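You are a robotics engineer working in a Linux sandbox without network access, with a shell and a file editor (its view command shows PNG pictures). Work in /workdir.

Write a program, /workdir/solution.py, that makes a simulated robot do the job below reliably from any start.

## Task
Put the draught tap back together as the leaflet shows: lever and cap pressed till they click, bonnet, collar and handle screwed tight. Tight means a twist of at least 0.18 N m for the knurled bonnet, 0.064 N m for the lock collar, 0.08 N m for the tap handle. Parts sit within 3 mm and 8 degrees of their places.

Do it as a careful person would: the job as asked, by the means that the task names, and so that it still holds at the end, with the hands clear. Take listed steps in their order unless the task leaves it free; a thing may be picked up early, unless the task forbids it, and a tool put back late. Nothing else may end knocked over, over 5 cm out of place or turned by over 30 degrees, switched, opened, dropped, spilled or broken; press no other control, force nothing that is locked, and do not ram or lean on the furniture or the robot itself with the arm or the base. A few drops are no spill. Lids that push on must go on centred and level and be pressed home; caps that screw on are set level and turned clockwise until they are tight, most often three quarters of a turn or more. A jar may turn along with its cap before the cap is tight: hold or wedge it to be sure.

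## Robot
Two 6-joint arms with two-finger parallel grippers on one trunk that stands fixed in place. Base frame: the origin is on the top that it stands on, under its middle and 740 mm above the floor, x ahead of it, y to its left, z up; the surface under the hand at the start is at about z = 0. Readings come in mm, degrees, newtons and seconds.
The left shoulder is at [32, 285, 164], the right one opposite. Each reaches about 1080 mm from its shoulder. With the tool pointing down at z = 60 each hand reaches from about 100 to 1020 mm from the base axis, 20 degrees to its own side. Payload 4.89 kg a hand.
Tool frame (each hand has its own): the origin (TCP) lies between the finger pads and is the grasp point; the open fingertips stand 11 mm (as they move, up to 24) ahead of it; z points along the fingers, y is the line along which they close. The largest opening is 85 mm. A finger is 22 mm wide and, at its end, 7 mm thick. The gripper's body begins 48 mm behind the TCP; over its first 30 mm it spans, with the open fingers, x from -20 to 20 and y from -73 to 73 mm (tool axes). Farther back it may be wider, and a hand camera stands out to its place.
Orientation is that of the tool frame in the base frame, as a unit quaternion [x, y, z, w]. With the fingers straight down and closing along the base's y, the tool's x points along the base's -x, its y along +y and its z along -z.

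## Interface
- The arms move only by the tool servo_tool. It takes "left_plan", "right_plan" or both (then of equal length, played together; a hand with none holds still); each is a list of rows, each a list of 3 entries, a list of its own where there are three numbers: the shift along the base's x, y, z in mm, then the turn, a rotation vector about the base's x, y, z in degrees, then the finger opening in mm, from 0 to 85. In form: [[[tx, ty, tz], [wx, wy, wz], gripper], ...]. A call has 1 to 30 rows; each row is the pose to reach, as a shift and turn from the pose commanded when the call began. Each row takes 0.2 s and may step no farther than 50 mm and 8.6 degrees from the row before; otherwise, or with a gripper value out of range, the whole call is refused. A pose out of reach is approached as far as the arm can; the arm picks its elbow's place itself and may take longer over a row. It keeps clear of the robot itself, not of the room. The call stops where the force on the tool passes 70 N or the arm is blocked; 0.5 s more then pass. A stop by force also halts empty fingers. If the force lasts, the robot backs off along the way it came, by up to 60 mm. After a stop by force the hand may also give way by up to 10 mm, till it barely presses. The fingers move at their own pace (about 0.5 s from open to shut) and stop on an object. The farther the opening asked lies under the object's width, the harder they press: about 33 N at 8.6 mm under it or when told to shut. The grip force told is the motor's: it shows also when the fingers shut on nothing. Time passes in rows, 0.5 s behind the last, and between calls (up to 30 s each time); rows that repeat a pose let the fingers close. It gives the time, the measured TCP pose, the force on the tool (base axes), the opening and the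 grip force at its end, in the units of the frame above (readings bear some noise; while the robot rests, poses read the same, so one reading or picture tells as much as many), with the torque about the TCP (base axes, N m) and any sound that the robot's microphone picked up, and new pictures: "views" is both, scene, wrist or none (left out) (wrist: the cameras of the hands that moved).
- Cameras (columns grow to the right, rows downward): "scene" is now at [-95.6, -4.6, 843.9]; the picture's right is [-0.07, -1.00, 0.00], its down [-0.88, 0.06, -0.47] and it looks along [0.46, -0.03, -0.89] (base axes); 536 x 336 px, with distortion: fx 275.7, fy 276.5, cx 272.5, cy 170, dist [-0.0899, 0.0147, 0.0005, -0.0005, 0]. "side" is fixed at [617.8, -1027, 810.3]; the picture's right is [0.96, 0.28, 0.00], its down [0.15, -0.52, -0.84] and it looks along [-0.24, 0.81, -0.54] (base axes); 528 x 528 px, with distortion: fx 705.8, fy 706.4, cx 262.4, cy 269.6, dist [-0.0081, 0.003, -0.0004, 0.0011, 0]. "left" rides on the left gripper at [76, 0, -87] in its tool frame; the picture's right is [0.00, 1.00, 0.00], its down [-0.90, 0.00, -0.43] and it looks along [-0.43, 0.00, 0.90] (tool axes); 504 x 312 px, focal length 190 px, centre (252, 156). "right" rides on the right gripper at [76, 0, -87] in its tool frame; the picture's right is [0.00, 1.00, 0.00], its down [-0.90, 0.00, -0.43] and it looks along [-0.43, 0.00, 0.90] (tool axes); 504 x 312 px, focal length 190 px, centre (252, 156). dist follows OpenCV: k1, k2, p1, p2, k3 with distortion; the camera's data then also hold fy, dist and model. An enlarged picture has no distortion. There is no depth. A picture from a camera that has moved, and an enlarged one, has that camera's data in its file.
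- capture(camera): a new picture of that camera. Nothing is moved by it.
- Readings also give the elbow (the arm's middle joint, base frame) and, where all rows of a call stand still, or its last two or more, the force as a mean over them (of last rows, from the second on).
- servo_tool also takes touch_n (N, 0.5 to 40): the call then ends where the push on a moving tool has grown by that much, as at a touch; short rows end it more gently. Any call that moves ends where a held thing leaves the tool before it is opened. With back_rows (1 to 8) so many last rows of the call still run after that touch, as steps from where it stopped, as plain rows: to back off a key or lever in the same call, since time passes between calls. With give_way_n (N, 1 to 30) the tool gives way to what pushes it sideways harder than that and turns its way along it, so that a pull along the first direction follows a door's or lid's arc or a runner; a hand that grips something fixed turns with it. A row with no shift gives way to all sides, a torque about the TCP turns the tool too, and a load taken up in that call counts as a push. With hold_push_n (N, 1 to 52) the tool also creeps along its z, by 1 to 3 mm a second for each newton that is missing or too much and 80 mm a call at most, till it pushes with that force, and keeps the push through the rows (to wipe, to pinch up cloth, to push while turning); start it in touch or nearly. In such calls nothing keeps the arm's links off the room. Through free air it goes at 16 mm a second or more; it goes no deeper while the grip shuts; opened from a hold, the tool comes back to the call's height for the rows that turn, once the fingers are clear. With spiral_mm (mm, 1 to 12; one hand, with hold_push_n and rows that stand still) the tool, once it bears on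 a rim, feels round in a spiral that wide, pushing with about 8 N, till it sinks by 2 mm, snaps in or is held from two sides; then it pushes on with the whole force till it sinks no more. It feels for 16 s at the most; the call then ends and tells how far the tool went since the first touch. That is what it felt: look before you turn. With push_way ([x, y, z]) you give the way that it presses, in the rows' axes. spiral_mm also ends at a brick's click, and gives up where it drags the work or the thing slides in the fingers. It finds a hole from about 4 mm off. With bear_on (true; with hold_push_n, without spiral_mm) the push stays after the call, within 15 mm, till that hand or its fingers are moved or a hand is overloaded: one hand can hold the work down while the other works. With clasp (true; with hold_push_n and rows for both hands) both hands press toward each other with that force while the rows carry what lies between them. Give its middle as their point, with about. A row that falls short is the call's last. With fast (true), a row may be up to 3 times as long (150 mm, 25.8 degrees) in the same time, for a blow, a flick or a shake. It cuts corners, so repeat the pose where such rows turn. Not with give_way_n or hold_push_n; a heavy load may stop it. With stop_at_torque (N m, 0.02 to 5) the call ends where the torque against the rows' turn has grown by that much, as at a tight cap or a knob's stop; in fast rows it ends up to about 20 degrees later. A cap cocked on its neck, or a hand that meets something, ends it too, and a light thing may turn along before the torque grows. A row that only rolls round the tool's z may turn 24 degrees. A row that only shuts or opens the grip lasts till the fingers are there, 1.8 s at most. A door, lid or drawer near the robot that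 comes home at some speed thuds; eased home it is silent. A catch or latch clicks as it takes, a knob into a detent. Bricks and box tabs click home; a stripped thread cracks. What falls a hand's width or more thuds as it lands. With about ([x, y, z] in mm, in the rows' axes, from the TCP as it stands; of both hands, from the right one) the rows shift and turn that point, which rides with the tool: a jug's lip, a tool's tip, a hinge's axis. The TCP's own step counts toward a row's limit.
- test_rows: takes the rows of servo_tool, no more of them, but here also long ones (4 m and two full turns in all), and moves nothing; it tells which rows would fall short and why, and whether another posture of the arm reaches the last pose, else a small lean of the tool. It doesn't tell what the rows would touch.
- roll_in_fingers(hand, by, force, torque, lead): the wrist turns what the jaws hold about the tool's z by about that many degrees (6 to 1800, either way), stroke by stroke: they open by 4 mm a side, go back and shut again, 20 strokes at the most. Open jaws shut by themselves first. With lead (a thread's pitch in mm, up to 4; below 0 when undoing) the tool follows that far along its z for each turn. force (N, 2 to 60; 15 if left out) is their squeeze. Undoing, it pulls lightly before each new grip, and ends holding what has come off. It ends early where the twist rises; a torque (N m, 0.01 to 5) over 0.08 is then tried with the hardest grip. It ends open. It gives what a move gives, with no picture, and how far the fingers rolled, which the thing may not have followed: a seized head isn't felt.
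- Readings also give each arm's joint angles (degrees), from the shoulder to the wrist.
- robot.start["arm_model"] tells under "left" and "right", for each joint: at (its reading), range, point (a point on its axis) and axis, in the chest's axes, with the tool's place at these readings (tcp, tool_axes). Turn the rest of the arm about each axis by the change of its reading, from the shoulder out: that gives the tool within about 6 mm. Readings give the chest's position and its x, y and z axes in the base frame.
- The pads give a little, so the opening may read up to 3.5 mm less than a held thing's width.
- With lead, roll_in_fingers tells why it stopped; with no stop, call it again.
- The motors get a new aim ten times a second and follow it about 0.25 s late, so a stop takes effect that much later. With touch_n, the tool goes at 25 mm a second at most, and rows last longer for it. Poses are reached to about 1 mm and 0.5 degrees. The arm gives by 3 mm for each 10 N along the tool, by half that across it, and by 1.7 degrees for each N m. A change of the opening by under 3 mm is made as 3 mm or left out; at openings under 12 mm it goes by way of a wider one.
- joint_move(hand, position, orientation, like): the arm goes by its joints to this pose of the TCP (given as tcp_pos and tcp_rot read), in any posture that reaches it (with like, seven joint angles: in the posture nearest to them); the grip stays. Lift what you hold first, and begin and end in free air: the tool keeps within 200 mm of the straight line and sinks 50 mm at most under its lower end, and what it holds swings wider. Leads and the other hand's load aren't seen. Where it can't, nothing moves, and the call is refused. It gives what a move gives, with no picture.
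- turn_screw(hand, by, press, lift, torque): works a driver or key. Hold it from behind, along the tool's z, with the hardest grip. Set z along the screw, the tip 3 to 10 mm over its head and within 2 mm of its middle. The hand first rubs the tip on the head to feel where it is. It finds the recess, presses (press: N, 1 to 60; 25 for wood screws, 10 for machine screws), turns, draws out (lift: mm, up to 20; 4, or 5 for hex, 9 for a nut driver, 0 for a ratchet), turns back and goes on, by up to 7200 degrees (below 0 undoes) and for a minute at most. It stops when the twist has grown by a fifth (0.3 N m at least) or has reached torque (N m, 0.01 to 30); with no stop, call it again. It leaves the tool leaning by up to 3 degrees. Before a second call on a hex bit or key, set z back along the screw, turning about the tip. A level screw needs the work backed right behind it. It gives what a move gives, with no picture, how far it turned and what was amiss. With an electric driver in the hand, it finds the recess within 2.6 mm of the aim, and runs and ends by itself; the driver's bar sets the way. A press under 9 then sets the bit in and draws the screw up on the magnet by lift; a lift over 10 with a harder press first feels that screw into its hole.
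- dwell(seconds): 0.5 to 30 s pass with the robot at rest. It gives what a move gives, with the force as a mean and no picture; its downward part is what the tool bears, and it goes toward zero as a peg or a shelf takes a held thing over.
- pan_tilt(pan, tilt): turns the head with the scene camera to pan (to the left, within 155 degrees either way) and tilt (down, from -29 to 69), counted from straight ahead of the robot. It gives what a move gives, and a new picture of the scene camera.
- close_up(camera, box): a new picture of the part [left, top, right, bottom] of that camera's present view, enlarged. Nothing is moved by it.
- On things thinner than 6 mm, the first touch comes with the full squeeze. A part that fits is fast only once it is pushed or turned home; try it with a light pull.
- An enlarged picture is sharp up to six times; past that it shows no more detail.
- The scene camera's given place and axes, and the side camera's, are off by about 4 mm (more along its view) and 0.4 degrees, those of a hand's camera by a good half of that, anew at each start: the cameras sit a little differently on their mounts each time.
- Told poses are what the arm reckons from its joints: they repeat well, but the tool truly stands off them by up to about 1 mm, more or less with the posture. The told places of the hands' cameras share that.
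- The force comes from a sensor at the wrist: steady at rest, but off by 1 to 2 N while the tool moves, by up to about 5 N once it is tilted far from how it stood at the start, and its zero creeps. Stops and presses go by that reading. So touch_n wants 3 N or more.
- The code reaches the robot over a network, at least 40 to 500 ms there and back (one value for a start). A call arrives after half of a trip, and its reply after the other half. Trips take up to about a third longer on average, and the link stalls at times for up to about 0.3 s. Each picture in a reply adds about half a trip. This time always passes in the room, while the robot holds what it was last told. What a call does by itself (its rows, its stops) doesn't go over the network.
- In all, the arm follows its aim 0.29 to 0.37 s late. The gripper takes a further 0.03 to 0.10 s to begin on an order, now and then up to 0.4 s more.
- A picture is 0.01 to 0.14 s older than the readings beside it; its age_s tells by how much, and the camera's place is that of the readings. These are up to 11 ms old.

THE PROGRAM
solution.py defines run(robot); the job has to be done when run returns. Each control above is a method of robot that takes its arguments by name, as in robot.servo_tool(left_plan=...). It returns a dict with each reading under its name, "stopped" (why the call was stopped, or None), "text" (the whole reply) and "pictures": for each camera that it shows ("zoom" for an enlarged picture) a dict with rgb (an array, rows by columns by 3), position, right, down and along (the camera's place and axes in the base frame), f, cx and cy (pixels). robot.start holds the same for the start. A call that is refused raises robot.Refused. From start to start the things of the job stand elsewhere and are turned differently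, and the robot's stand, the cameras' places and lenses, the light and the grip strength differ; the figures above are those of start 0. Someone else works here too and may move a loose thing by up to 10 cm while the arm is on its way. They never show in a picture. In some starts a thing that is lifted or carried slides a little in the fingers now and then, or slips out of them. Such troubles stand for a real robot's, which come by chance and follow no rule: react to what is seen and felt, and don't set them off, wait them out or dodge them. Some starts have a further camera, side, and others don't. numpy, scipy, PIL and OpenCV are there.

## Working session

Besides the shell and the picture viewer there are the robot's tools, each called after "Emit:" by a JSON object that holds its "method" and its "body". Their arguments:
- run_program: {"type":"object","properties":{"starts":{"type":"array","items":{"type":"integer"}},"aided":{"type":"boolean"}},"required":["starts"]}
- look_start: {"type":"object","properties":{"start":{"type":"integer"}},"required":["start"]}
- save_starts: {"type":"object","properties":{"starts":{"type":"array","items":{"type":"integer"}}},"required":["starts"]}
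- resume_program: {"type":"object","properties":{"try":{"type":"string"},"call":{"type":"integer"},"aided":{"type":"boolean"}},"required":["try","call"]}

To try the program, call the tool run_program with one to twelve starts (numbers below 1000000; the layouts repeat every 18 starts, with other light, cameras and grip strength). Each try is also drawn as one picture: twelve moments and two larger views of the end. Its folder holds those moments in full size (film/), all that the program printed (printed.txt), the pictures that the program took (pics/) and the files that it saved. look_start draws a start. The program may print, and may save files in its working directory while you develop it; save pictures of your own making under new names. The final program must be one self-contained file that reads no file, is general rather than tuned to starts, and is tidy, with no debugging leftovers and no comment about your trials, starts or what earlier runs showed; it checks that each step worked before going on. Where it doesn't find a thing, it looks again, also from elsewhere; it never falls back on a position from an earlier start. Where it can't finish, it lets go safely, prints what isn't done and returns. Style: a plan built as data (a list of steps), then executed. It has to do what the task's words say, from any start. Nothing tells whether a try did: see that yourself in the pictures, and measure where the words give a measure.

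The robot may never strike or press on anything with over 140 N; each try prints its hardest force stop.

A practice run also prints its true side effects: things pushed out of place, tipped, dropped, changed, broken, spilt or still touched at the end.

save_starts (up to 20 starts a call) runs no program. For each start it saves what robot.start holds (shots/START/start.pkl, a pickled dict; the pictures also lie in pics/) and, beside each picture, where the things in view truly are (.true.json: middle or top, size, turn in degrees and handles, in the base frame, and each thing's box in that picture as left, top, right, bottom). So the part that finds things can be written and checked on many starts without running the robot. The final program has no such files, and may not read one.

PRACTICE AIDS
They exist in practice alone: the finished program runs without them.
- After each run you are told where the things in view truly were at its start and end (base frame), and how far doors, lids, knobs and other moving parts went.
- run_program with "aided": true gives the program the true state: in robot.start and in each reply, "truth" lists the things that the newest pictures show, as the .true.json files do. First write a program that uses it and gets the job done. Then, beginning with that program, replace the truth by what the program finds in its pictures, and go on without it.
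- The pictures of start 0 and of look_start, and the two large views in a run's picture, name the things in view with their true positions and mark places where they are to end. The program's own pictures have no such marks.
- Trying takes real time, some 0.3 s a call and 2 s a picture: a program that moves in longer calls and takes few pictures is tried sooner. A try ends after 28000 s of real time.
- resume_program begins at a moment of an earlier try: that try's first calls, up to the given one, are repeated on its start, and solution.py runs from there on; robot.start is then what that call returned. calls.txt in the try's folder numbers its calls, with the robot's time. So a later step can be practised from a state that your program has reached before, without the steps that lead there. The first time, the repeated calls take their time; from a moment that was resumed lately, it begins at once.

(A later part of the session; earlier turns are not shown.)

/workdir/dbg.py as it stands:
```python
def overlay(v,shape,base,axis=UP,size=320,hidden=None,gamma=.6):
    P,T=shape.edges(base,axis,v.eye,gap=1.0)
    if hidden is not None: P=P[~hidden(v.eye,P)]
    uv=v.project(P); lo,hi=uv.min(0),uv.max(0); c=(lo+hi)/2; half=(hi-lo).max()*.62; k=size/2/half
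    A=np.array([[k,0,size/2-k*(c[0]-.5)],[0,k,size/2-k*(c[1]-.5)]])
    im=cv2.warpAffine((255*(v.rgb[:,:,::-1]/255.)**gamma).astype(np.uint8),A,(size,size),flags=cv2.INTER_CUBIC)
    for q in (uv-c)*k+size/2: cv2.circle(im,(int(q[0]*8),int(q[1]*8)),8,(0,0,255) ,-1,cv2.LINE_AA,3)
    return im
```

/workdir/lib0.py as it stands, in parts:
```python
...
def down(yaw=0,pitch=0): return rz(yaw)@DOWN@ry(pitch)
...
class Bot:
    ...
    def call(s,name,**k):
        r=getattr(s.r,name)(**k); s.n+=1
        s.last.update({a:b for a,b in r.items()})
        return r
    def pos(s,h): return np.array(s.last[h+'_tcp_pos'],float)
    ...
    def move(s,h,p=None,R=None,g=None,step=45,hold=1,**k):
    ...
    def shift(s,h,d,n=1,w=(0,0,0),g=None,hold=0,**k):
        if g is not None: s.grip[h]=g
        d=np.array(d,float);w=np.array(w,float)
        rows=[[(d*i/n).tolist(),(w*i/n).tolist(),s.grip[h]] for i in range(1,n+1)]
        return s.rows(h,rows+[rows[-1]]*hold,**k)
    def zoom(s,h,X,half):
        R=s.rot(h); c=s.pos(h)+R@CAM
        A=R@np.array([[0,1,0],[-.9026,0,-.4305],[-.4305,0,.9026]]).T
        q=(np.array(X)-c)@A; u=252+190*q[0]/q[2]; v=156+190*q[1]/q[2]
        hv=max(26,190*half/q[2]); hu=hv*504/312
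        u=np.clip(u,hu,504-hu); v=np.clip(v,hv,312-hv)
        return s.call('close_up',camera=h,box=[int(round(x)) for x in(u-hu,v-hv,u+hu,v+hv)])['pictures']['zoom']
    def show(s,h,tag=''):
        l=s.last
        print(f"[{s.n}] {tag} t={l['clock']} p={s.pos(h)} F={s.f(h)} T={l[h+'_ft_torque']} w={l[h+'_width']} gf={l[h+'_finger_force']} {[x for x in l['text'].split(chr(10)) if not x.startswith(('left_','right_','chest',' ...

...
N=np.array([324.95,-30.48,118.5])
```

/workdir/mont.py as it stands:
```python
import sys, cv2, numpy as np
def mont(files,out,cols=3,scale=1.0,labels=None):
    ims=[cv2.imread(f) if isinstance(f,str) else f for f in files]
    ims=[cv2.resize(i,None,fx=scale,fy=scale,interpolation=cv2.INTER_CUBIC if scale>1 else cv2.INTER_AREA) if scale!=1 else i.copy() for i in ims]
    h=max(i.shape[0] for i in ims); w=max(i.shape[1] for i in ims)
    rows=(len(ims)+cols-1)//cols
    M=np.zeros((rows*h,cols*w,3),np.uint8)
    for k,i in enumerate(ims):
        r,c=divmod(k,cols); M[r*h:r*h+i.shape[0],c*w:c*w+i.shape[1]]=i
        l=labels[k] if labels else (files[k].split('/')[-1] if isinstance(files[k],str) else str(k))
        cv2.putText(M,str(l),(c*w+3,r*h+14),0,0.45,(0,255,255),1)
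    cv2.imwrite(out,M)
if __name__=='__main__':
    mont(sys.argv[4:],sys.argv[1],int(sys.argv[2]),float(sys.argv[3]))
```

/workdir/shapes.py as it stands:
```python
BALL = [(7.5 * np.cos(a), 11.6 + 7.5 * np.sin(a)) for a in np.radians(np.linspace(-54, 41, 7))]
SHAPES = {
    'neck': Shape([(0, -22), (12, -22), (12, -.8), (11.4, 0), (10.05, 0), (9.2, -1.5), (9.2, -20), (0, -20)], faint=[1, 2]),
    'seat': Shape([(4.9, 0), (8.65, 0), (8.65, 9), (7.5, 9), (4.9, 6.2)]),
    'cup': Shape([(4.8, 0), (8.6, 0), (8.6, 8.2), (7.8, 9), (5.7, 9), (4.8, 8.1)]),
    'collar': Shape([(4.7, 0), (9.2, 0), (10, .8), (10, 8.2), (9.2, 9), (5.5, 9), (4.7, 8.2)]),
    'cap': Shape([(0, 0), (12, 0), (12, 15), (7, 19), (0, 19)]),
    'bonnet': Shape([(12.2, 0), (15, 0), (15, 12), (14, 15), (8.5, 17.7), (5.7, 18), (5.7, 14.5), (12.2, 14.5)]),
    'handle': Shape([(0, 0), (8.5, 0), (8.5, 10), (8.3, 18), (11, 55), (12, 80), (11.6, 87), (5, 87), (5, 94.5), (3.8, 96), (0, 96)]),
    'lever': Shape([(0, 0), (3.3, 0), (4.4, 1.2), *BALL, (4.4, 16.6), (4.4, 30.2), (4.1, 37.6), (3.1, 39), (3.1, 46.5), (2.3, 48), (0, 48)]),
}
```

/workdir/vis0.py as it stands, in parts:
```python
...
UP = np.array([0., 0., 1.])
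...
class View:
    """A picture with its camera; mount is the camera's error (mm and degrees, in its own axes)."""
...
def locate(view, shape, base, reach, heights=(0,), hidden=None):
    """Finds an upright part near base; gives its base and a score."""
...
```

Emit:
{"method": "resume_program", "body": {"try": "runs/010_start0", "call": 94}}

```text
start 0: the program ran to its end; ended at 282 s after 15 calls; force stops 0; side effects: tap bonnet is still touched; picture: runs/011_start0/film.png
truly, at the start (base frame, mm): ball seat middle [161.0, 24.0, 5.0], turned -77.0 degrees; bearing cup middle [277.0, -256.0, 5.0], turned -169.0 degrees; ball lever middle [352.0, -132.0, 6.0], turned -60.0 degrees; knurled bonnet middle [400.0, 40.0, 9.0], turned -94.0 degrees; lock collar middle [475.0, 87.0, 5.0], turned -102.0 degrees; tap handle middle [525.0, -263.0, 58.0], turned -52.0 degrees; handle cap middle [157.0, -164.0, 10.0], turned -43.0 degrees; tap leaflet middle [618.0, 79.0, 133.0], turned -95.0 degrees; drying board middle [503.0, -235.0, 14.0], turned -52.0 degrees
truly, at the end (base frame, mm): bearing cup middle [326.0, -30.0, 119.0], turned 169.0 degrees; ball lever middle [325.0, -30.0, 122.0], turned -156.0 degrees; knurled bonnet middle [325.0, -30.0, 118.0], turned 40.0 degrees; lock collar middle [475.0, 87.0, 5.0], turned -102.0 degrees; tap handle middle [525.0, -263.0, 58.0], turned -52.0 degrees; handle cap middle [157.0, -164.0, 10.0], turned -43.0 degrees; drying board middle [503.0, -235.0, 14.0], turned -52.0 degrees; tap leaflet middle [630.0, 76.0, 133.0], turned -92.0 degrees
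[3] grip t=263.2 p=[325.  -30.5 137.2] F=[ 0.1 -0.3 -0.6] T=[0.04, 0.02, 0.01] w=29.4 gf=29.5 []
[4] turn 10 j7 -40.9 t=264.7 p=[324.9 -30.5 137.1] F=[-0.1 -0.1  0.1] T=[0.0, -0.04, 0.08] w=29.4 gf=29.3 []
[5] turn 20 j7 -30.7 t=266.3 p=[324.9 -30.5 137.1] F=[ 0.1 -0.3 -0.4] T=[0.02, 0.03, 0.09] w=29.4 gf=29.2 []
[6] turn 30 j7 -20.8 t=267.8 p=[324.9 -30.5 137.1] F=[ 0.2 -0.1  0.1] T=[0.0, 0.07, 0.11] w=29.4 gf=29.2 []
[7] turn 40 j7 -10.8 t=269.3 p=[324.9 -30.5 137. ] F=[ 0.5 -0.1 -0.2] T=[-0.02, 0.08, 0.13] w=29.4 gf=29.6 []
[8] turn 50 j7 -0.8 t=270.9 p=[324.9 -30.5 137. ] F=[ 0.3 -0.1  0.1] T=[0.02, 0.03, 0.14] w=29.1 gf=29.5 []
[9] turn 60 j7 9.2 t=272.4 p=[324.9 -30.5 136.9] F=[ 0.2 -0.2 -0.3] T=[0.04, 0.01, 0.13] w=29.4 gf=29.4 []
[10] turn 70 j7 19.1 t=273.9 p=[324.8 -30.5 136.9] F=[-0.1 -0.4  0. ] T=[0.01, -0.01, 0.17] w=29.4 gf=29.2 []
[11] turn 80 j7 29.1 t=275.5 p=[324.8 -30.5 136.9] F=[ 0.2 -0.1  0.3] T=[-0.02, 0.0, 0.17] w=29.4 gf=29.8 []
[12] turn 90 j7 39.2 t=277.1 p=[324.7 -30.4 136.8] F=[-0.2  0.  -0.1] T=[-0.03, -0.04, 0.18] w=30.1 gf=29.8 []
[13] turn 100 j7 49.2 t=278.6 p=[324.7 -30.4 136.8] F=[-0.4 -0.1 -0.3] T=[0.0, -0.05, 0.2] w=30.1 gf=30.1 []
[14] turn 110 j7 58.9 t=281.1 p=[324.6 -30.3 136.9] F=[-0.2  0.4 -0.1] T=[0.03, 0.0, 0.34] w=29.4 gf=29.4 []
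```

```bash
cd /workdir; ls runs/011_start0/film; python3 -c "
import cv2
a=cv2.imread('runs/011_start0/film.png');print(a.shape)"
```

```text
00_128s.png
01_136s.png
02_136s.png
03_166s.png
04_195s.png
05_195s.png
06_225s.png
07_225s.png
08_254s.png
09_269s.png
10_269s.png
11_282s.png
(1000, 1280, 3)
```

View /workdir/runs/011_start0/film.png

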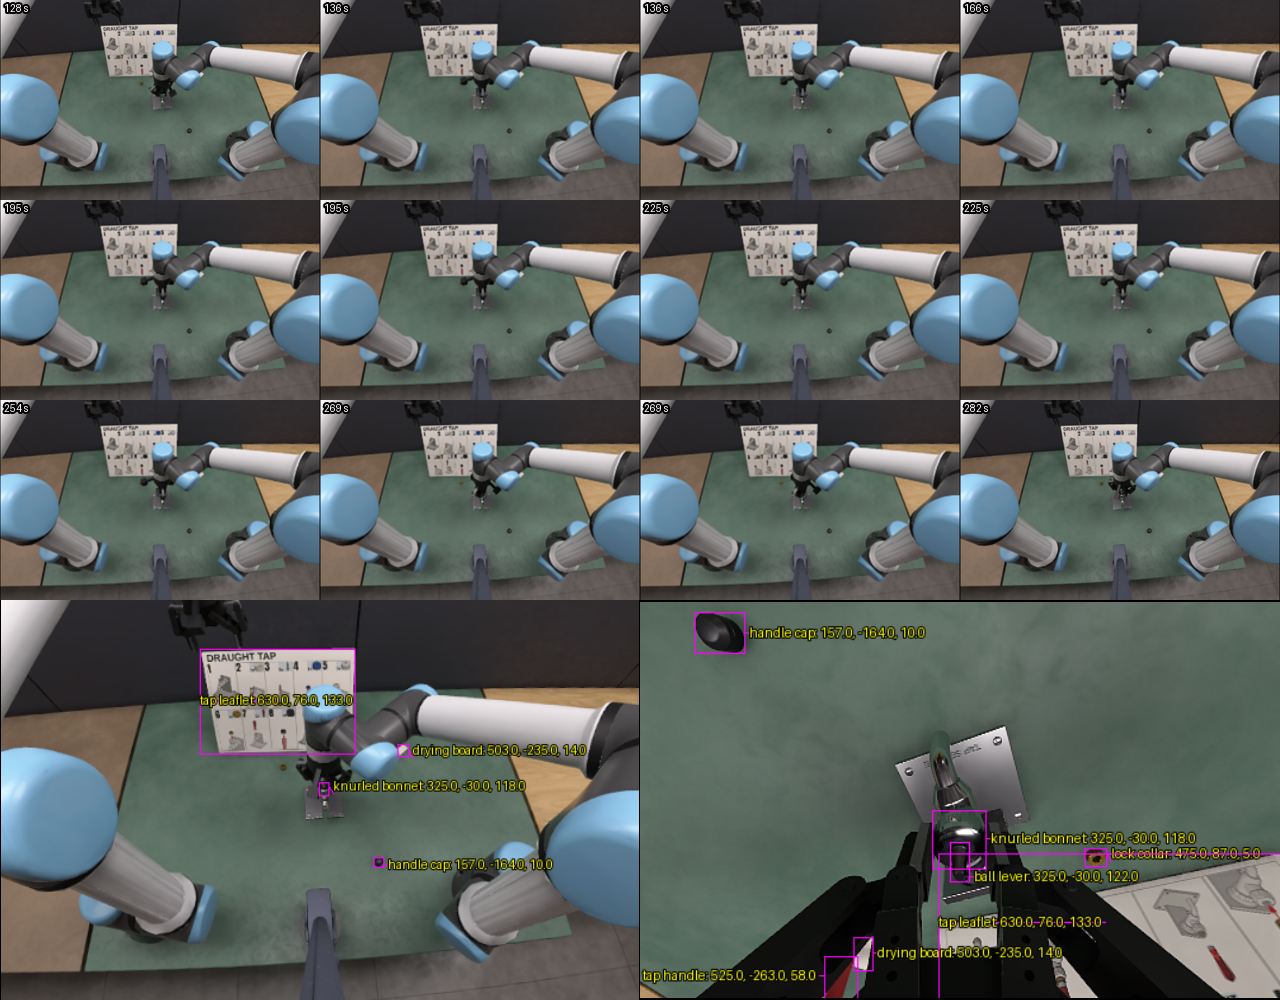

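```bash
cd /workdir; cat > main.py <<'E'
def yaws(r): return ' '.join(f"{t['name'].split()[-1]}:{t['yaw']:.0f}/z{t['centre'][2]:.0f}/t{t['tilt']}" for t in r.get('truth',[]) if t['centre'][2]>100 and 'leaf' not in t['name'])
def run(robot):
    b=Bot(robot); h='right'
    b.move(h,R=down(120),g=40)
    b.shift(h,[0,0,0],g=0); b.call('dwell',seconds=.5); b.show(h,'grip')
    tot=0
    for i in range(24):
        a=20 if i<3 else 10
        r=b.shift(h,[0,0,-.004*a],n=2,w=[0,0,-a],hold=1,views='wrist'); tot+=a; d=b.call('dwell',seconds=1)
        print(tot,r[h+'_ft_torque'][2],d[h+'_ft_torque'][2],d[h+'_width'],d[h+'_finger_force'],yaws(r),[l for l in r['text'].split('\n') if 'heard' in l])
E
cat lib0.py vis0.py shapes.py dbg.py main.py > solution.py
```

```text
(no output)
```

Emit:
{"method": "resume_program", "body": {"try": "runs/010_start0", "call": 94, "aided": true}}

```text
start 0: the program ran to its end; ended at 333 s after 51 calls; force stops 0; side effects: tap bonnet is still touched; picture: runs/012_start0/film.png
truly, at the start (base frame, mm): ball seat middle [161.0, 24.0, 5.0], turned -77.0 degrees; bearing cup middle [277.0, -256.0, 5.0], turned -169.0 degrees; ball lever middle [352.0, -132.0, 6.0], turned -60.0 degrees; knurled bonnet middle [400.0, 40.0, 9.0], turned -94.0 degrees; lock collar middle [475.0, 87.0, 5.0], turned -102.0 degrees; tap handle middle [525.0, -263.0, 58.0], turned -52.0 degrees; handle cap middle [157.0, -164.0, 10.0], turned -43.0 degrees; tap leaflet middle [618.0, 79.0, 133.0], turned -95.0 degrees; drying board middle [503.0, -235.0, 14.0], turned -52.0 degrees
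truly, at the end (base frame, mm): bearing cup middle [325.0, -30.0, 120.0], turned -171.0 degrees; ball lever middle [325.0, -30.0, 122.0], turned -137.0 degrees; knurled bonnet middle [325.0, -30.0, 118.0], turned 121.0 degrees; lock collar middle [475.0, 87.0, 5.0], turned -102.0 degrees; tap handle middle [525.0, -263.0, 58.0], turned -52.0 degrees; handle cap middle [157.0, -164.0, 10.0], turned -43.0 degrees; drying board middle [503.0, -235.0, 14.0], turned -52.0 degrees; tap leaflet middle [630.0, 76.0, 133.0], turned -92.0 degrees
[3] grip t=259.8 p=[324.8 -30.7 137.5] F=[-2.7  3.9 -0.1] T=[0.07, -0.06, 0.0] w=29.1 gf=32.9 []
20 -0.01 -0.01 29.1 33.0 cup:-170/z120/t0 lever:-137/z122/t0 bonnet:122/z118/t0 []
40 0.09 0.05 29.1 32.8 cup:-170/z120/t0 lever:-137/z122/t0 bonnet:122/z118/t0 []
60 0.1 0.07 29.4 33.0 cup:-171/z120/t0 lever:-137/z122/t0 bonnet:122/z118/t0 []
70 0.04 0.04 29.4 32.7 cup:-171/z120/t0 lever:-137/z122/t0 bonnet:122/z118/t0 []
80 0.06 0.06 29.4 32.7 cup:-171/z120/t0 lever:-137/z122/t0 bonnet:122/z118/t0 []
90 0.07 0.08 29.4 32.9 cup:-171/z120/t0 lever:-137/z122/t0 bonnet:122/z118/t0 []
100 0.08 0.09 29.4 33.3 cup:-171/z120/t0 lever:-137/z122/t0 bonnet:122/z118/t0 []
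110 0.1 0.08 29.4 32.8 cup:-171/z120/t0 lever:-137/z122/t0 bonnet:122/z118/t0 []
120 0.05 0.07 29.4 33.0 cup:-171/z120/t0 lever:-137/z122/t0 bonnet:122/z118/t0 []
130 0.04 0.05 29.4 33.0 cup:-171/z120/t0 lever:-137/z122/t0 bonnet:122/z118/t0 []
140 0.1 0.11 30.1 33.1 cup:-171/z120/t0 lever:-137/z122/t0 bonnet:122/z118/t0 []
150 0.04 0.04 30.1 32.9 cup:-171/z120/t0 lever:-137/z122/t0 bonnet:122/z118/t0 []
160 0.14 0.11 30.1 32.9 cup:-171/z120/t0 lever:-137/z122/t0 bonnet:122/z118/t0 []
170 0.08 0.1 29.4 33.1 cup:-171/z120/t0 lever:-137/z122/t0 bonnet:122/z118/t0 []
180 0.04 0.05 29.4 32.7 cup:-171/z120/t0 lever:-137/z122/t0 bonnet:122/z118/t0 []
190 0.09 0.08 29.4 32.2 cup:-171/z120/t0 lever:-137/z122/t0 bonnet:122/z118/t0 []
200 -0.01 0.01 30.4 33.4 cup:-171/z120/t0 lever:-137/z122/t0 bonnet:122/z118/t0 []
210 0.01 0.06 30.4 32.8 cup:-171/z120/t0 lever:-137/z122/t0 bonnet:122/z118/t0 []
220 0.06 0.09 30.4 32.7 cup:-171/z120/t0 lever:-137/z122/t0 bonnet:122/z118/t0 []
230 0.04 0.06 30.4 32.7 cup:-171/z120/t0 lever:-137/z122/t0 bonnet:122/z118/t0 []
240 0.06 0.04 30.4 32.6 cup:-171/z120/t0 lever:-137/z122/t0 bonnet:122/z118/t0 []
250 0.03 0.05 30.4 33.1 cup:-171/z120/t0 lever:-137/z122/t0 bonnet:121/z118/t0 []
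260 0.06 0.06 30.4 32.7 cup:-171/z120/t0 lever:-137/z122/t0 bonnet:121/z118/t0 []
270 0.04 0.03 30.4 33.0 cup:-171/z120/t0 lever:-137/z122/t0 bonnet:121/z118/t0 []
```

```bash
cd /workdir; python3 - <<'E'
from mont import *
import glob
f=sorted(glob.glob('runs/012_start0/pics/*right.png')); print(len(f))
ims=[(255*(cv2.imread(f[i])/255.)**.55).astype(np.uint8)[130:290,172:332] for i in (0,1,8,20)]
mont(ims,'v/a.png',4,2.4)
E
cat > main.py <<'E'
def yaws(r): return ' '.join(f"{t['name'].split()[-1]}:{t['yaw']:.0f}/z{t['centre'][2]:.0f}/t{t['tilt']}" for t in r.get('truth',[]) if t['centre'][2]>100 and 'leaf' not in t['name'])
def run(robot):
    b=Bot(robot); h='right'
    for g,z in ((0,137.5),(21,137.5),(0,134)):
        b.move(h,[N[0],N[1],z],R=down(120),g=40)
        b.shift(h,[0,0,0],g=g); b.call('dwell',seconds=.5); b.show(h,'grip')
        b.zoom(h,N,20); b.call('close_up',camera='side',box=[235,245,295,305])
        tot=0
        for i in range(5):
            a=10
            r=b.shift(h,[0,0,-.004*a],n=1,w=[0,0,-a],hold=2,views='wrist'); tot+=a
            print(tot,r[h+'_ft_torque'],r[h+'_ft_force'],r[h+'_width'],r[h+'_finger_force'],yaws(r),[l for l in r['text'].split('\n') if 'heard' in l])
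        b.shift(h,[0,0,0],g=40)
E
cat lib0.py vis0.py shapes.py dbg.py main.py > solution.py
```

```text
24
```

View /workdir/v/a.png

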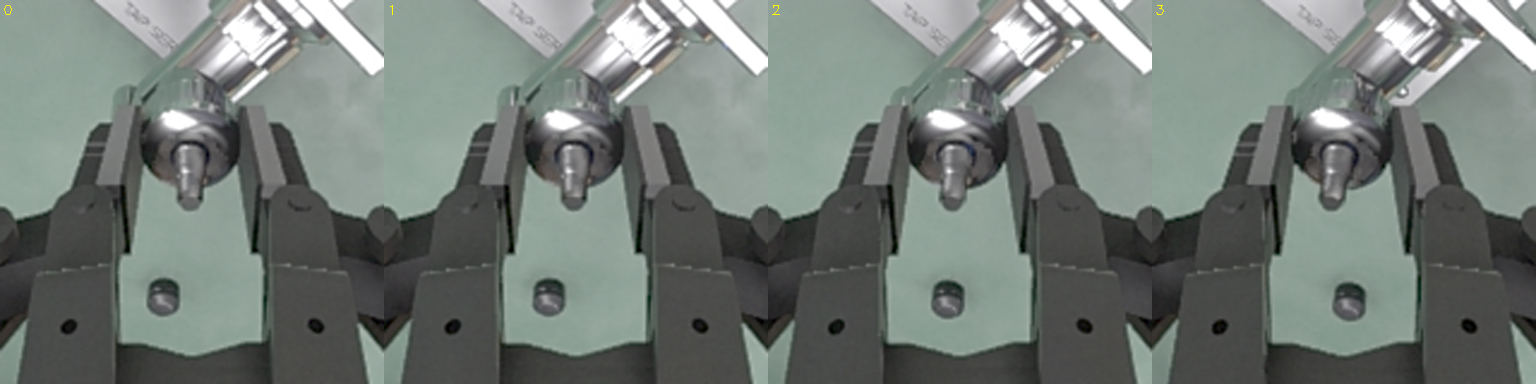

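Emit:
{"method": "resume_program", "body": {"try": "runs/010_start0", "call": 94, "aided": true}}

```text
start 0: the program ran to its end; ended at 298 s after 33 calls; force stops 0; side effects: none; picture: runs/013_start0/film.png
truly, at the start (base frame, mm): ball seat middle [161.0, 24.0, 5.0], turned -77.0 degrees; bearing cup middle [277.0, -256.0, 5.0], turned -169.0 degrees; ball lever middle [352.0, -132.0, 6.0], turned -60.0 degrees; knurled bonnet middle [400.0, 40.0, 9.0], turned -94.0 degrees; lock collar middle [475.0, 87.0, 5.0], turned -102.0 degrees; tap handle middle [525.0, -263.0, 58.0], turned -52.0 degrees; handle cap middle [157.0, -164.0, 10.0], turned -43.0 degrees; tap leaflet middle [618.0, 79.0, 133.0], turned -95.0 degrees; drying board middle [503.0, -235.0, 14.0], turned -52.0 degrees
truly, at the end (base frame, mm): ball lever middle [325.0, -30.0, 122.0], turned -145.0 degrees; knurled bonnet middle [325.0, -30.0, 118.0], turned 78.0 degrees; lock collar middle [475.0, 87.0, 5.0], turned -102.0 degrees; tap handle middle [525.0, -263.0, 58.0], turned -52.0 degrees; handle cap middle [157.0, -164.0, 10.0], turned -43.0 degrees; drying board middle [503.0, -235.0, 14.0], turned -52.0 degrees; tap leaflet middle [630.0, 76.0, 133.0], turned -92.0 degrees
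[3] grip t=259.8 p=[324.7 -30.6 137.4] F=[-2.7  3.8  0.1] T=[0.19, 0.07, 0.03] w=29.1 gf=32.4 []
10 [0.18, 0.03, 0.07] [-5.8, 7.5, -0.6] 29.1 32.5 cup:-170/z120/t0 lever:-137/z122/t0 bonnet:122/z118/t0 []
20 [-0.01, -0.04, 0.1] [-5.8, 8.1, -0.4] 29.1 32.4 cup:-171/z120/t0 lever:-137/z122/t0 bonnet:122/z118/t0 []
30 [0.02, -0.02, 0.05] [-8.7, 11.9, -0.3] 29.1 32.9 cup:-171/z120/t0 lever:-137/z122/t0 bonnet:122/z118/t0 []
40 [0.04, -0.05, 0.09] [-8.5, 15.3, -0.1] 29.4 33.2 cup:-171/z120/t0 lever:-137/z122/t0 bonnet:122/z118/t0 []
50 [0.09, -0.03, 0.08] [-11.6, 15.4, -0.1] 29.4 32.7 cup:-171/z120/t0 lever:-137/z122/t0 bonnet:122/z118/t0 []
[14] grip t=273.8 p=[325.4 -35.2 137. ] F=[-8.3  1.5 -0.1] T=[0.04, 0.18, 0.02] w=29.4 gf=27.3 []
10 [0.07, 0.09, 0.16] [-11.6, 0.3, -0.3] 29.4 26.4 cup:-172/z120/t0 lever:-138/z122/t0 bonnet:114/z118/t0 []
20 [0.05, 0.19, 0.17] [-13.1, 1.7, 0.1] 29.4 26.6 cup:-173/z120/t0 lever:-139/z122/t0 bonnet:105/z118/t0 []
30 [0.02, 0.15, 0.2] [-17.9, 2.6, 1.1] 29.4 26.2 cup:-175/z119/t0 lever:-141/z122/t0 bonnet:96/z118/t0 []
40 [0.09, 0.36, 0.22] [-18.2, 2.3, 1.2] 29.4 26.4 cup:-177/z119/t0 lever:-142/z122/t0 bonnet:87/z118/t0 []
50 [0.1, 0.28, 0.22] [-21.0, 5.5, 1.3] 29.4 26.8 cup:-179/z119/t0 lever:-144/z122/t0 bonnet:79/z118/t0 []
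[25] grip t=288.7 p=[322.  -34.  136.6] F=[0.4 0.1 0.3] T=[0.07, 0.03, 0.02] w=29.4 gf=33.0 []
10 [0.1, 0.01, -0.01] [0.3, -0.5, 0.3] 29.4 33.0 lever:-144/z122/t0 bonnet:79/z118/t0 []
20 [0.04, 0.02, 0.14] [-2.5, 3.7, 0.3] 29.4 32.5 lever:-145/z122/t0 bonnet:78/z118/t0 []
30 [-0.06, -0.02, 0.1] [-2.2, 7.6, -0.2] 29.4 32.9 lever:-145/z122/t0 bonnet:78/z118/t0 []
40 [-0.11, -0.15, 0.14] [-5.7, 7.2, 0.0] 29.4 32.7 lever:-145/z122/t0 bonnet:78/z118/t0 []
50 [-0.09, -0.14, 0.11] [-5.1, 11.2, 0.1] 29.4 32.7 lever:-145/z122/t0 bonnet:78/z118/t0 []
```

```bash
cd /workdir; cat > main.py <<'E'
def yaws(r): return ' '.join(f"{t['name'].split()[-1]}:{t['yaw']:.0f}/z{t['centre'][2]:.0f}/t{t['tilt']}" for t in r.get('truth',[]) if t['centre'][2]>100 and 'leaf' not in t['name'])
def run(robot):
    b=Bot(robot); h='right'
    b.move(h,R=down(30),g=40); b.move(h,[N[0],N[1],135],R=down(170))
    b.shift(h,[0,0,0],g=0); b.call('dwell',seconds=.5); b.show(h,'grip')
    tot=0
    for i in range(20):
        a=25 if i<3 else 10
        r=b.shift(h,[0,0,-.004*a],n=2,w=[0,0,-a],hold=1,views='wrist'); tot+=a; d=b.call('dwell',seconds=1)
        print(tot,r[h+'_ft_torque'][2],d[h+'_ft_torque'][2],d[h+'_ft_force'],d[h+'_width'],d[h+'_finger_force'],yaws(r),[l for l in r['text'].split('\n') if 'heard' in l])
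E
cat lib0.py vis0.py shapes.py dbg.py main.py > solution.py
```

```text
(no output)
```

Emit:
{"method": "resume_program", "body": {"try": "runs/010_start0", "call": 94, "aided": true}}

```text
start 0: the program ran to its end; ended at 334 s after 44 calls; force stops 0; side effects: tap bonnet is still touched; picture: runs/014_start0/film.png
truly, at the start (base frame, mm): ball seat middle [161.0, 24.0, 5.0], turned -77.0 degrees; bearing cup middle [277.0, -256.0, 5.0], turned -169.0 degrees; ball lever middle [352.0, -132.0, 6.0], turned -60.0 degrees; knurled bonnet middle [400.0, 40.0, 9.0], turned -94.0 degrees; lock collar middle [475.0, 87.0, 5.0], turned -102.0 degrees; tap handle middle [525.0, -263.0, 58.0], turned -52.0 degrees; handle cap middle [157.0, -164.0, 10.0], turned -43.0 degrees; tap leaflet middle [618.0, 79.0, 133.0], turned -95.0 degrees; drying board middle [503.0, -235.0, 14.0], turned -52.0 degrees
truly, at the end (base frame, mm): bearing cup middle [325.0, -30.0, 119.0], turned 175.0 degrees; ball lever middle [325.0, -30.0, 122.0], turned -150.0 degrees; knurled bonnet middle [325.0, -30.0, 118.0], turned 40.0 degrees; lock collar middle [475.0, 87.0, 5.0], turned -102.0 degrees; tap handle middle [525.0, -263.0, 58.0], turned -52.0 degrees; handle cap middle [157.0, -164.0, 10.0], turned -43.0 degrees; drying board middle [503.0, -235.0, 14.0], turned -52.0 degrees; tap leaflet middle [630.0, 76.0, 133.0], turned -92.0 degrees
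[4] grip t=266.4 p=[324.5 -30.2 135.2] F=[0.3 0.5 0.5] T=[0.03, -0.04, 0.01] w=30.1 gf=32.9 []
25 0.09 0.06 [0.0, 0.0, -0.2] 30.1 32.6 cup:-172/z120/t0 lever:-139/z122/t0 bonnet:98/z118/t0 []
50 0.15 0.08 [0.2, -0.2, -0.3] 30.1 33.1 cup:-176/z119/t0 lever:-142/z122/t0 bonnet:73/z118/t0 []
75 0.17 0.12 [-0.1, -0.1, 0.0] 30.1 32.7 cup:-178/z119/t0 lever:-144/z122/t0 bonnet:54/z118/t0 []
85 0.19 0.12 [0.3, 0.0, -0.1] 29.1 32.7 cup:180/z119/t0 lever:-146/z122/t0 bonnet:52/z118/t0 []
95 0.16 0.12 [0.5, -0.4, 0.0] 29.4 33.0 cup:177/z119/t0 lever:-149/z122/t0 bonnet:45/z118/t0 []
105 0.36 0.29 [0.2, 0.0, 0.0] 30.1 33.3 cup:175/z119/t0 lever:-150/z122/t0 bonnet:40/z118/t0 []
115 0.19 0.11 [0.5, -0.5, -0.5] 29.4 32.7 cup:175/z119/t0 lever:-150/z122/t0 bonnet:40/z118/t0 []
125 0.4 0.37 [0.4, 0.5, 0.0] 29.4 32.7 cup:175/z119/t0 lever:-150/z122/t0 bonnet:40/z118/t0 []
135 0.25 0.22 [0.1, -0.1, -0.2] 30.1 32.8 cup:175/z119/t0 lever:-150/z122/t0 bonnet:40/z118/t0 []
145 0.42 0.35 [0.2, 0.3, -0.3] 29.4 33.2 cup:175/z119/t0 lever:-150/z122/t0 bonnet:40/z118/t0 []
155 0.26 0.25 [0.2, -0.4, 0.0] 30.1 32.8 cup:175/z119/t0 lever:-150/z122/t0 bonnet:40/z118/t0 []
165 0.32 0.27 [0.5, -0.5, -0.1] 29.4 32.8 cup:175/z119/t0 lever:-150/z122/t0 bonnet:40/z118/t0 []
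175 0.33 0.3 [0.3, 0.2, -0.1] 30.1 32.7 cup:175/z119/t0 lever:-150/z122/t0 bonnet:40/z118/t0 []
185 0.27 0.21 [-0.1, -0.4, -0.1] 29.4 32.6 cup:175/z119/t0 lever:-150/z122/t0 bonnet:40/z118/t0 []
195 0.36 0.32 [0.1, -0.3, -0.2] 30.1 32.8 cup:175/z119/t0 lever:-150/z122/t0 bonnet:40/z118/t0 []
205 0.17 0.13 [0.2, -0.1, 0.2] 29.4 33.2 cup:175/z119/t0 lever:-150/z122/t0 bonnet:40/z118/t0 []
215 0.41 0.39 [0.2, 0.2, 0.5] 29.4 32.9 cup:175/z119/t0 lever:-150/z122/t0 bonnet:40/z118/t0 []
225 0.21 0.12 [-0.4, -1.0, 0.6] 30.1 33.2 cup:175/z119/t0 lever:-150/z122/t0 bonnet:40/z118/t0 []
235 0.42 0.4 [0.4, 0.2, 0.2] 29.4 32.6 cup:175/z119/t0 lever:-150/z122/t0 bonnet:40/z118/t0 []
245 0.27 0.23 [0.7, 0.3, -0.1] 30.1 32.4 cup:175/z119/t0 lever:-150/z122/t0 bonnet:40/z118/t0 []
```

```bash
cd /workdir; tail -n 1 runs/014_start0/calls.txt; cat > h.py <<'E'
def yaws(r): return ' '.join(f"{t['name'].split()[-1]}:{t['yaw']:.0f}/z{t['centre'][2]:.0f}/t{t['tilt']}" for t in r.get('truth',[]) if t['centre'][2]>100 and 'leaf' not in t['name'] and 'cup' not in t['name'])
def tips(w): return np.interp(w,[0,17,24,30,40,85],[24,24,23.6,23.2,22.3,10.6])
def pick(b,h,name,xy,z0,tipz,w,yaw,wo=None):
    S=SHAPES[name]; wo=wo or w+12
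    b.move(h,[*b.pos(h)[:2],max(b.pos(h)[2],220)]); b.move(h,[*xy,max(b.pos(h)[2],220)],down(yaw),g=50); b.move(h,[*xy,z0+S.height+50])
    v=View(b.zoom(h,[*xy,z0+S.height*.6],max(20,S.height*.4)),M); c,s=locate(v,S,np.array([*xy,z0]),5); print(name,c,s)
    cv2.imwrite(f'o_{name}.png',overlay(v,S,c))
    b.move(h,[c[0],c[1],z0+S.height+28],g=wo,hold=3); b.move(h,[c[0],c[1],z0+tipz+tips(w)],step=5,touch_n=5); b.show(h,'down')
    b.shift(h,[0,0,0],g=max(0,w-9)); b.show(h,'grip'); off=c-b.pos(h)
    return off
def inhand(b,h,name,off):
    S=SHAPES[name]; p=b.pos(h); v=View(b.zoom(h,p+off+UP*S.height*.6,max(20,S.height*.4)),M); c,s=locate(v,S,p+off,3,np.arange(-2,2.1,1)); print('in hand',c-p,'expected',off,s)
    cv2.imwrite(f'h_{name}.png',overlay(v,S,c))
def strokes(b,h,w,n,per=40,count=8):
    for k in range(n):
        for i in range(count):
            r=b.shift(h,[0,0,-1.5*per/360],n=max(1,per//8+1),w=[0,0,-per],hold=1,views='wrist' if i%2 or per<20 else 'none'); d=b.call('dwell',seconds=.6)
            if i%2 or per<20: print(k,(i+1)*per,r[h+'_ft_torque'][2],d[h+'_ft_torque'][2],d[h+'_ft_force'],b.pos(h)[2],d[h+'_width'],yaws(r),[l for l in r['text'].split('\n') if 'heard' in l])
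        if k==n-1: break
        b.shift(h,[0,0,0],g=w+8); b.shift(h,[0,0,0],w=[0,0,per*count],n=15); b.shift(h,[0,0,0],g=w-9)
E
cat > main.py <<'E'
def run(robot):
    b=Bot(robot); h='right'
    b.shift(h,[0,0,0],g=42); b.move(h,N+[0,0,90]); b.move(h,R=down(30))
    off=pick(b,h,'collar',[475,87],0,2,20,30); b.move(h,[*b.pos(h)[:2],220])
    b.move(h,N+[0,0,45]-off,down(170)); b.move(h,N+[0,0,32]-off); inhand(b,h,'collar',off)
    b.move(h,N+[0,0,5]-off,step=2,touch_n=3); b.show(h,f'collar base {b.pos(h)+off-N}')
    strokes(b,h,20,4)
E
cat lib0.py vis0.py shapes.py dbg.py h.py main.py > solution.py
```

```text
138 334.2 s dwell
```

Emit:
{"method": "resume_program", "body": {"try": "runs/014_start0", "call": 138, "aided": true}}

```text
start 0: the program ran to its end; ended at 504 s after 88 calls; force stops 0; side effects: tap collar is still touched; picture: runs/015_start0/film.png
truly, at the start (base frame, mm): ball seat middle [161.0, 24.0, 5.0], turned -77.0 degrees; bearing cup middle [277.0, -256.0, 5.0], turned -169.0 degrees; ball lever middle [352.0, -132.0, 6.0], turned -60.0 degrees; knurled bonnet middle [400.0, 40.0, 9.0], turned -94.0 degrees; lock collar middle [475.0, 87.0, 5.0], turned -102.0 degrees; tap handle middle [525.0, -263.0, 58.0], turned -52.0 degrees; handle cap middle [157.0, -164.0, 10.0], turned -43.0 degrees; tap leaflet middle [618.0, 79.0, 133.0], turned -95.0 degrees; drying board middle [503.0, -235.0, 14.0], turned -52.0 degrees
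truly, at the end (base frame, mm): bearing cup middle [326.0, -30.0, 119.0], turned 174.0 degrees; ball lever middle [325.0, -30.0, 122.0], turned -151.0 degrees; knurled bonnet middle [325.0, -30.0, 118.0], turned 40.0 degrees; lock collar middle [325.0, -30.0, 134.0], turned -148.0 degrees; tap handle middle [525.0, -263.0, 58.0], turned -52.0 degrees; handle cap middle [157.0, -164.0, 10.0], turned -43.0 degrees; drying board middle [503.0, -235.0, 14.0], turned -52.0 degrees; tap leaflet middle [630.0, 76.0, 133.0], turned -92.0 degrees
collar [474.7   85.94  -0.01] 0.5666605811729337
[9] down t=350.4 p=[475.   86.2  26.1] F=[ 0.  -0.8  0.3] T=[0.09, -0.01, 0.02] w=31.7 gf=0.0 []
[10] grip t=351.7 p=[475.   86.1  26.1] F=[ 0.1 -0.4  0. ] T=[0.04, 0.03, 0.02] w=19.5 gf=26.2 []
in hand [ -0.09   0.08 -26.55] expected [ -0.3   -0.16 -26.11] 0.5980440887202357
[15] collar base [-0.25  0.02 16.79] t=363.2 p=[325.  -30.3 161.4] F=[ 0.  -0.5  0.6] T=[0.04, 0.04, 0.02] w=19.5 gf=27.0 ["stopped in row 10 (right hand): the force on the tool changed by as much as was asked; the commanded pose now lies on the row's line, as far along as the tool got"]
0 80 0.03 0.03 [0.0, -0.2, -0.2] 161.0 19.5 lever:-150/z122/t0 bonnet:40/z118/t0 collar:-42/z139/t0 []
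0 160 0.04 0.03 [-3.8, 0.0, 0.6] 160.8 19.5 lever:-150/z122/t0 bonnet:40/z118/t0 collar:-122/z139/t0 []
0 240 0.04 0.04 [-2.8, 0.2, 0.6] 160.5 19.5 lever:-150/z122/t0 bonnet:40/z118/t0 collar:158/z139/t0 []
0 320 0.04 0.04 [-3.0, 3.3, 0.1] 160.2 19.5 lever:-150/z122/t0 bonnet:40/z118/t0 collar:91/z138/t0 []
1 80 0.04 0.04 [-4.0, 0.1, 0.1] 159.9 19.8 lever:-150/z122/t0 bonnet:40/z118/t0 collar:11/z138/t0 []
1 160 0.04 0.04 [-7.0, 0.0, 3.6] 159.8 19.8 lever:-151/z122/t0 bonnet:40/z118/t0 collar:-69/z138/t0 []
1 240 0.02 0.03 [-6.2, 6.8, 2.5] 159.2 19.8 lever:-151/z122/t0 bonnet:40/z118/t0 collar:-149/z137/t0 []
1 320 0.03 0.03 [-2.7, 6.7, 1.8] 158.8 19.8 lever:-151/z122/t0 bonnet:40/z118/t0 collar:132/z137/t0 []
2 80 0.04 0.04 [-4.1, -0.3, 0.1] 157.7 19.5 lever:-151/z122/t0 bonnet:40/z118/t0 collar:52/z137/t0 []
2 160 0.04 0.03 [-9.6, 0.7, 1.3] 157.6 19.5 lever:-151/z122/t0 bonnet:40/z118/t0 collar:-27/z136/t0 []
2 240 0.04 0.03 [-4.8, 7.5, 0.0] 157.3 19.5 lever:-151/z122/t0 bonnet:40/z118/t0 collar:-103/z136/t0 []
2 320 0.02 0.02 [-2.7, 6.6, -0.2] 156.7 19.2 lever:-151/z122/t0 bonnet:40/z118/t0 collar:177/z136/t0 []
3 80 0.03 0.02 [-4.0, 0.5, 0.2] 156.3 19.5 lever:-151/z122/t0 bonnet:40/z118/t0 collar:96/z135/t0 []
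3 160 0.03 0.04 [-5.7, 4.3, 0.3] 155.9 19.5 lever:-151/z122/t0 bonnet:40/z118/t0 collar:16/z135/t0 []
3 240 0.03 0.04 [-4.8, 7.3, -0.2] 155.7 19.5 lever:-151/z122/t0 bonnet:40/z118/t0 collar:-68/z135/t0 []
3 320 0.03 0.03 [-3.3, 3.0, 0.1] 155.3 19.5 lever:-151/z122/t0 bonnet:40/z118/t0 collar:-148/z134/t0 []
```

```bash
cd /workdir; tail -n 1 runs/015_start0/calls.txt; cat > main.py <<'E'
def run(robot):
    b=Bot(robot); h='right'
    b.shift(h,[0,0,0],g=28); b.shift(h,[-.5,.3,2],w=[0,0,320],n=15); b.shift(h,[0,0,-2]); b.show(h); b.shift(h,[0,0,0],g=11); b.show(h)
    strokes(b,h,20,1)
    b.shift(h,[0,0,0],g=28); b.shift(h,[0,0,0],w=[0,0,320],n=15); b.shift(h,[0,0,0],g=11); b.show(h)
    strokes(b,h,20,1,15,21)
E
cat lib0.py vis0.py shapes.py dbg.py h.py main.py > solution.py
```

```text
226 503.9 s dwell
```

Emit:
{"method": "resume_program", "body": {"try": "runs/015_start0", "call": 226, "aided": true}}

```text
start 0: the program ran to its end; ended at 612 s after 65 calls; force stops 0; side effects: tap collar is still touched; picture: runs/016_start0/film.png
truly, at the start (base frame, mm): ball seat middle [161.0, 24.0, 5.0], turned -77.0 degrees; bearing cup middle [277.0, -256.0, 5.0], turned -169.0 degrees; ball lever middle [352.0, -132.0, 6.0], turned -60.0 degrees; knurled bonnet middle [400.0, 40.0, 9.0], turned -94.0 degrees; lock collar middle [475.0, 87.0, 5.0], turned -102.0 degrees; tap handle middle [525.0, -263.0, 58.0], turned -52.0 degrees; handle cap middle [157.0, -164.0, 10.0], turned -43.0 degrees; tap leaflet middle [618.0, 79.0, 133.0], turned -95.0 degrees; drying board middle [503.0, -235.0, 14.0], turned -52.0 degrees
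truly, at the end (base frame, mm): ball lever middle [325.0, -30.0, 122.0], turned -168.0 degrees; knurled bonnet middle [325.0, -30.0, 118.0], turned 40.0 degrees; lock collar middle [325.0, -30.0, 134.0], turned 21.0 degrees; tap handle middle [525.0, -263.0, 58.0], turned -52.0 degrees; handle cap middle [157.0, -164.0, 10.0], turned -43.0 degrees; drying board middle [503.0, -235.0, 14.0], turned -52.0 degrees; tap leaflet middle [630.0, 76.0, 133.0], turned -92.0 degrees
er:-151/z122/t0 bonnet:40/z118/t0 collar:52/z134/t0 []
0 240 0.17 0.1 [-0.6, -0.5, -0.2] 154.3 19.8 lever:-153/z122/t0 bonnet:40/z118/t0 collar:35/z134/t0 []
0 320 0.24 0.11 [-3.3, 3.6, -0.4] 153.9 19.5 lever:-155/z122/t0 bonnet:40/z118/t0 collar:33/z134/t0 []
[23]  t=548.9 p=[325.6 -30.5 153.8] F=[-0.3  3.9 -0.2] T=[0.02, 0.02, 0.01] w=19.8 gf=27.4 []
0 15 0.13 0.08 [0.0, 3.3, -0.2] 153.8 19.2 lever:-155/z122/t0 bonnet:40/z118/t0 collar:33/z134/t0 []
0 30 0.2 0.11 [0.3, 3.2, -0.5] 153.8 19.8 lever:-156/z122/t0 bonnet:40/z118/t0 collar:32/z134/t0 []
0 45 0.1 0.05 [0.1, -0.2, 0.0] 153.7 19.5 lever:-156/z122/t0 bonnet:40/z118/t0 collar:32/z134/t0 []
0 60 0.2 0.09 [-1.0, -1.2, 2.5] 153.5 19.8 lever:-157/z122/t0 bonnet:40/z118/t0 collar:31/z134/t0 []
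0 75 0.08 0.05 [-1.2, -0.1, -0.2] 153.5 19.5 lever:-158/z122/t0 bonnet:40/z118/t0 collar:31/z134/t0 []
0 90 0.21 0.11 [-3.6, -0.2, 0.3] 153.2 19.8 lever:-158/z122/t0 bonnet:40/z118/t0 collar:30/z134/t0 []
0 105 0.1 0.07 [-4.3, -0.4, 0.6] 153.1 19.5 lever:-159/z122/t0 bonnet:40/z118/t0 collar:30/z134/t0 []
0 120 0.22 0.11 [-3.8, 0.6, -0.1] 153.0 19.8 lever:-159/z122/t0 bonnet:40/z118/t0 collar:29/z134/t0 []
0 135 0.1 0.08 [-3.1, 1.2, -0.3] 152.9 19.5 lever:-160/z122/t0 bonnet:40/z118/t0 collar:28/z134/t0 []
0 150 0.15 0.09 [-3.7, 2.7, 0.0] 152.8 19.8 lever:-160/z122/t0 bonnet:40/z118/t0 collar:28/z134/t0 []
0 165 0.09 0.07 [-3.2, 3.4, 0.0] 152.8 19.5 lever:-161/z122/t0 bonnet:40/z118/t0 collar:27/z134/t0 []
0 180 0.23 0.12 [-2.6, 2.4, 1.8] 152.7 19.5 lever:-161/z122/t0 bonnet:40/z118/t0 collar:27/z134/t0 []
0 195 0.12 0.07 [-0.5, 2.4, 1.2] 152.6 19.5 lever:-162/z122/t0 bonnet:40/z118/t0 collar:26/z134/t0 []
0 210 0.25 0.12 [-0.5, 2.5, 1.6] 152.3 19.5 lever:-162/z122/t0 bonnet:40/z118/t0 collar:26/z134/t0 []
0 225 0.12 0.07 [-0.3, -0.6, -0.1] 152.0 19.8 lever:-163/z122/t0 bonnet:40/z118/t0 collar:25/z134/t0 []
0 240 0.25 0.17 [-0.5, -0.7, -0.4] 152.2 19.5 lever:-164/z122/t0 bonnet:40/z118/t0 collar:24/z134/t0 []
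0 255 0.13 0.08 [-1.2, -1.1, 0.0] 152.2 19.8 lever:-165/z122/t0 bonnet:40/z118/t0 collar:23/z134/t0 []
0 270 0.26 0.14 [-4.1, -1.7, 0.4] 152.1 19.5 lever:-165/z122/t0 bonnet:40/z118/t0 collar:23/z134/t0 []
0 285 0.15 0.08 [-4.0, 0.3, 0.1] 152.0 19.8 lever:-166/z122/t0 bonnet:40/z118/t0 collar:22/z134/t0 []
0 300 0.22 0.12 [-3.8, -0.6, 0.0] 152.0 19.5 lever:-167/z122/t0 bonnet:40/z118/t0 collar:21/z134/t0 []
0 315 0.18 0.1 [-4.3, 1.8, -0.2] 151.9 19.8 lever:-167/z122/t0 bonnet:40/z118/t0 collar:21/z134/t0 []
```

```bash
cd /workdir; tail -n 1 runs/016_start0/calls.txt; head -n 5 runs/016_start0/printed.txt; cat > main.py <<'E'
def run(robot):
    b=Bot(robot); h='right'
    b.shift(h,[0,0,0],g=32); b.move(h,N+[0,0,90]); b.shift(h,[0,0,0],w=[0,0,180],n=9); b.zoom(h,N+[0,0,15],22)
    off=pick(b,h,'handle',[525,-263],10,55,24,20)
    b.shift(h,[0,0,12],n=6); b.show(h,'lift'); b.call('close_up',camera='side',box=[322,410,372,460])
    b.move(h,[*b.pos(h)[:2],280])
    b.move(h,N+[0,0,45]-off,down(170)); b.move(h,N+[0,0,32]-off); inhand(b,h,'handle',off); b.call('close_up',camera='side',box=[235,225,295,285])
    b.move(h,N+[0,0,15]-off,step=2,touch_n=3); b.show(h,f'handle base {b.pos(h)+off-N}')
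    strokes(b,h,24,5,80,4)
E
cat lib0.py vis0.py shapes.py dbg.py h.py main.py > solution.py
```

```text
291 611.7 s dwell
[3]  t=510.7 p=[325.9 -31.4 155. ] F=[ 0.2 -0.2  0. ] T=[0.04, 0.04, 0.01] w=28.8 gf=0.1 []
[4]  t=512.0 p=[325.8 -30.3 155.2] F=[-0.1  2.9  0.5] T=[0.1, 0.06, 0.01] w=19.8 gf=26.7 []
0 80 0.03 0.03 [-3.8, 0.1, 0.5] 154.9 19.8 lever:-151/z122/t0 bonnet:40/z118/t0 collar:132/z134/t0 []
0 160 0.1 0.06 [-6.6, 0.8, 1.0] 154.8 19.8 lever:-151/z122/t0 bonnet:40/z118/t0 collar:52/z134/t0 []
0 240 0.17 0.1 [-0.6, -0.5, -0.2] 154.3 19.8 lever:-153/z122/t0 bonnet:40/z118/t0 collar:35/z134/t0 []
```

Emit:
{"method": "resume_program", "body": {"try": "runs/016_start0", "call": 249, "aided": true}}

```text
start 0: the program ran to its end; ended at 735 s after 96 calls; force stops 0; side effects: none; picture: runs/017_start0/film.png
truly, at the start (base frame, mm): ball seat middle [161.0, 24.0, 5.0], turned -77.0 degrees; bearing cup middle [277.0, -256.0, 5.0], turned -169.0 degrees; ball lever middle [352.0, -132.0, 6.0], turned -60.0 degrees; knurled bonnet middle [400.0, 40.0, 9.0], turned -94.0 degrees; lock collar middle [475.0, 87.0, 5.0], turned -102.0 degrees; tap handle middle [525.0, -263.0, 58.0], turned -52.0 degrees; handle cap middle [157.0, -164.0, 10.0], turned -43.0 degrees; tap leaflet middle [618.0, 79.0, 133.0], turned -95.0 degrees; drying board middle [503.0, -235.0, 14.0], turned -52.0 degrees
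truly, at the end (base frame, mm): ball lever middle [325.0, -30.0, 122.0], turned -155.0 degrees; knurled bonnet middle [325.0, -30.0, 118.0], turned 40.0 degrees; lock collar middle [325.0, -30.0, 134.0], turned 33.0 degrees; tap handle middle [525.0, -263.0, 58.0], turned -52.0 degrees; handle cap middle [157.0, -164.0, 10.0], turned -43.0 degrees; tap leaflet middle [630.0, 76.0, 133.0], turned -92.0 degrees
handle [ 530.06 -272.83   10.  ] 0.23065525800082562
[35] down t=599.9 p=[ 453.7 -170.9  128.1] F=[-0.3  0.1 -0.2] T=[-0.01, -0.04, 0.03] w=35.8 gf=0.0 ['right hand out of reach, approached as far as the arm can: row 3 (row 3: joint 6 at its end (1 is at the shoulder); short by 7.0 mm and 1.0 degrees)']
[36] grip t=601.2 p=[ 453.6 -170.8  128. ] F=[-0.6  0.2  0. ] T=[-0.02, -0.08, 0.02] w=14.7 gf=0.0 []
[37] lift t=603.4 p=[ 453.5 -170.8  140. ] F=[-0.3  0.  -0.2] T=[0.01, -0.02, 0.03] w=14.7 gf=0.1 []
in hand [  79.2   -99.54 -117.32] expected [  76.46 -102.03 -118.  ] 0.060199814548420875
[44] handle base [ 0.11 -0.05 14.9 ] t=614.4 p=[248.6  71.5 251.4] F=[-0.2 -0.1  0.1] T=[0.0, -0.02, 0.03] w=14.7 gf=0.1 []
0 160 0.03 0.03 [-0.4, 0.0, -0.6] 251.1 14.7 lever:-155/z122/t0 bonnet:40/z118/t0 collar:33/z134/t0 []
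0 320 0.03 0.04 [-0.7, -0.2, -0.4] 250.6 14.7 lever:-155/z122/t0 bonnet:40/z118/t0 collar:33/z134/t0 []
1 160 0.05 0.05 [0.0, -0.4, -0.2] 249.7 15.4 lever:-155/z122/t0 bonnet:40/z118/t0 collar:33/z134/t0 []
1 320 0.02 0.02 [-0.2, -0.2, -0.2] 249.3 15.4 lever:-155/z122/t0 bonnet:40/z118/t0 collar:33/z134/t0 []
2 160 0.02 0.03 [-0.3, 0.2, -0.5] 248.9 15.4 lever:-155/z122/t0 bonnet:40/z118/t0 collar:33/z134/t0 []
2 320 0.01 0.01 [-0.2, 0.1, -0.4] 248.0 15.4 lever:-155/z122/t0 bonnet:40/z118/t0 collar:33/z134/t0 []
3 160 0.02 0.03 [-0.2, -0.1, -0.2] 247.1 15.4 lever:-155/z122/t0 bonnet:40/z118/t0 collar:33/z134/t0 []
3 320 0.03 0.03 [-0.3, 0.0, -0.4] 246.6 15.4 lever:-155/z122/t0 bonnet:40/z118/t0 collar:33/z134/t0 []
4 160 0.03 0.02 [0.0, -0.2, -0.1] 246.2 15.4 lever:-155/z122/t0 bonnet:40/z118/t0 collar:33/z134/t0 []
4 320 0.05 0.05 [-0.2, -0.2, -0.1] 245.7 15.4 lever:-155/z122/t0 bonnet:40/z118/t0 collar:33/z134/t0 []
```

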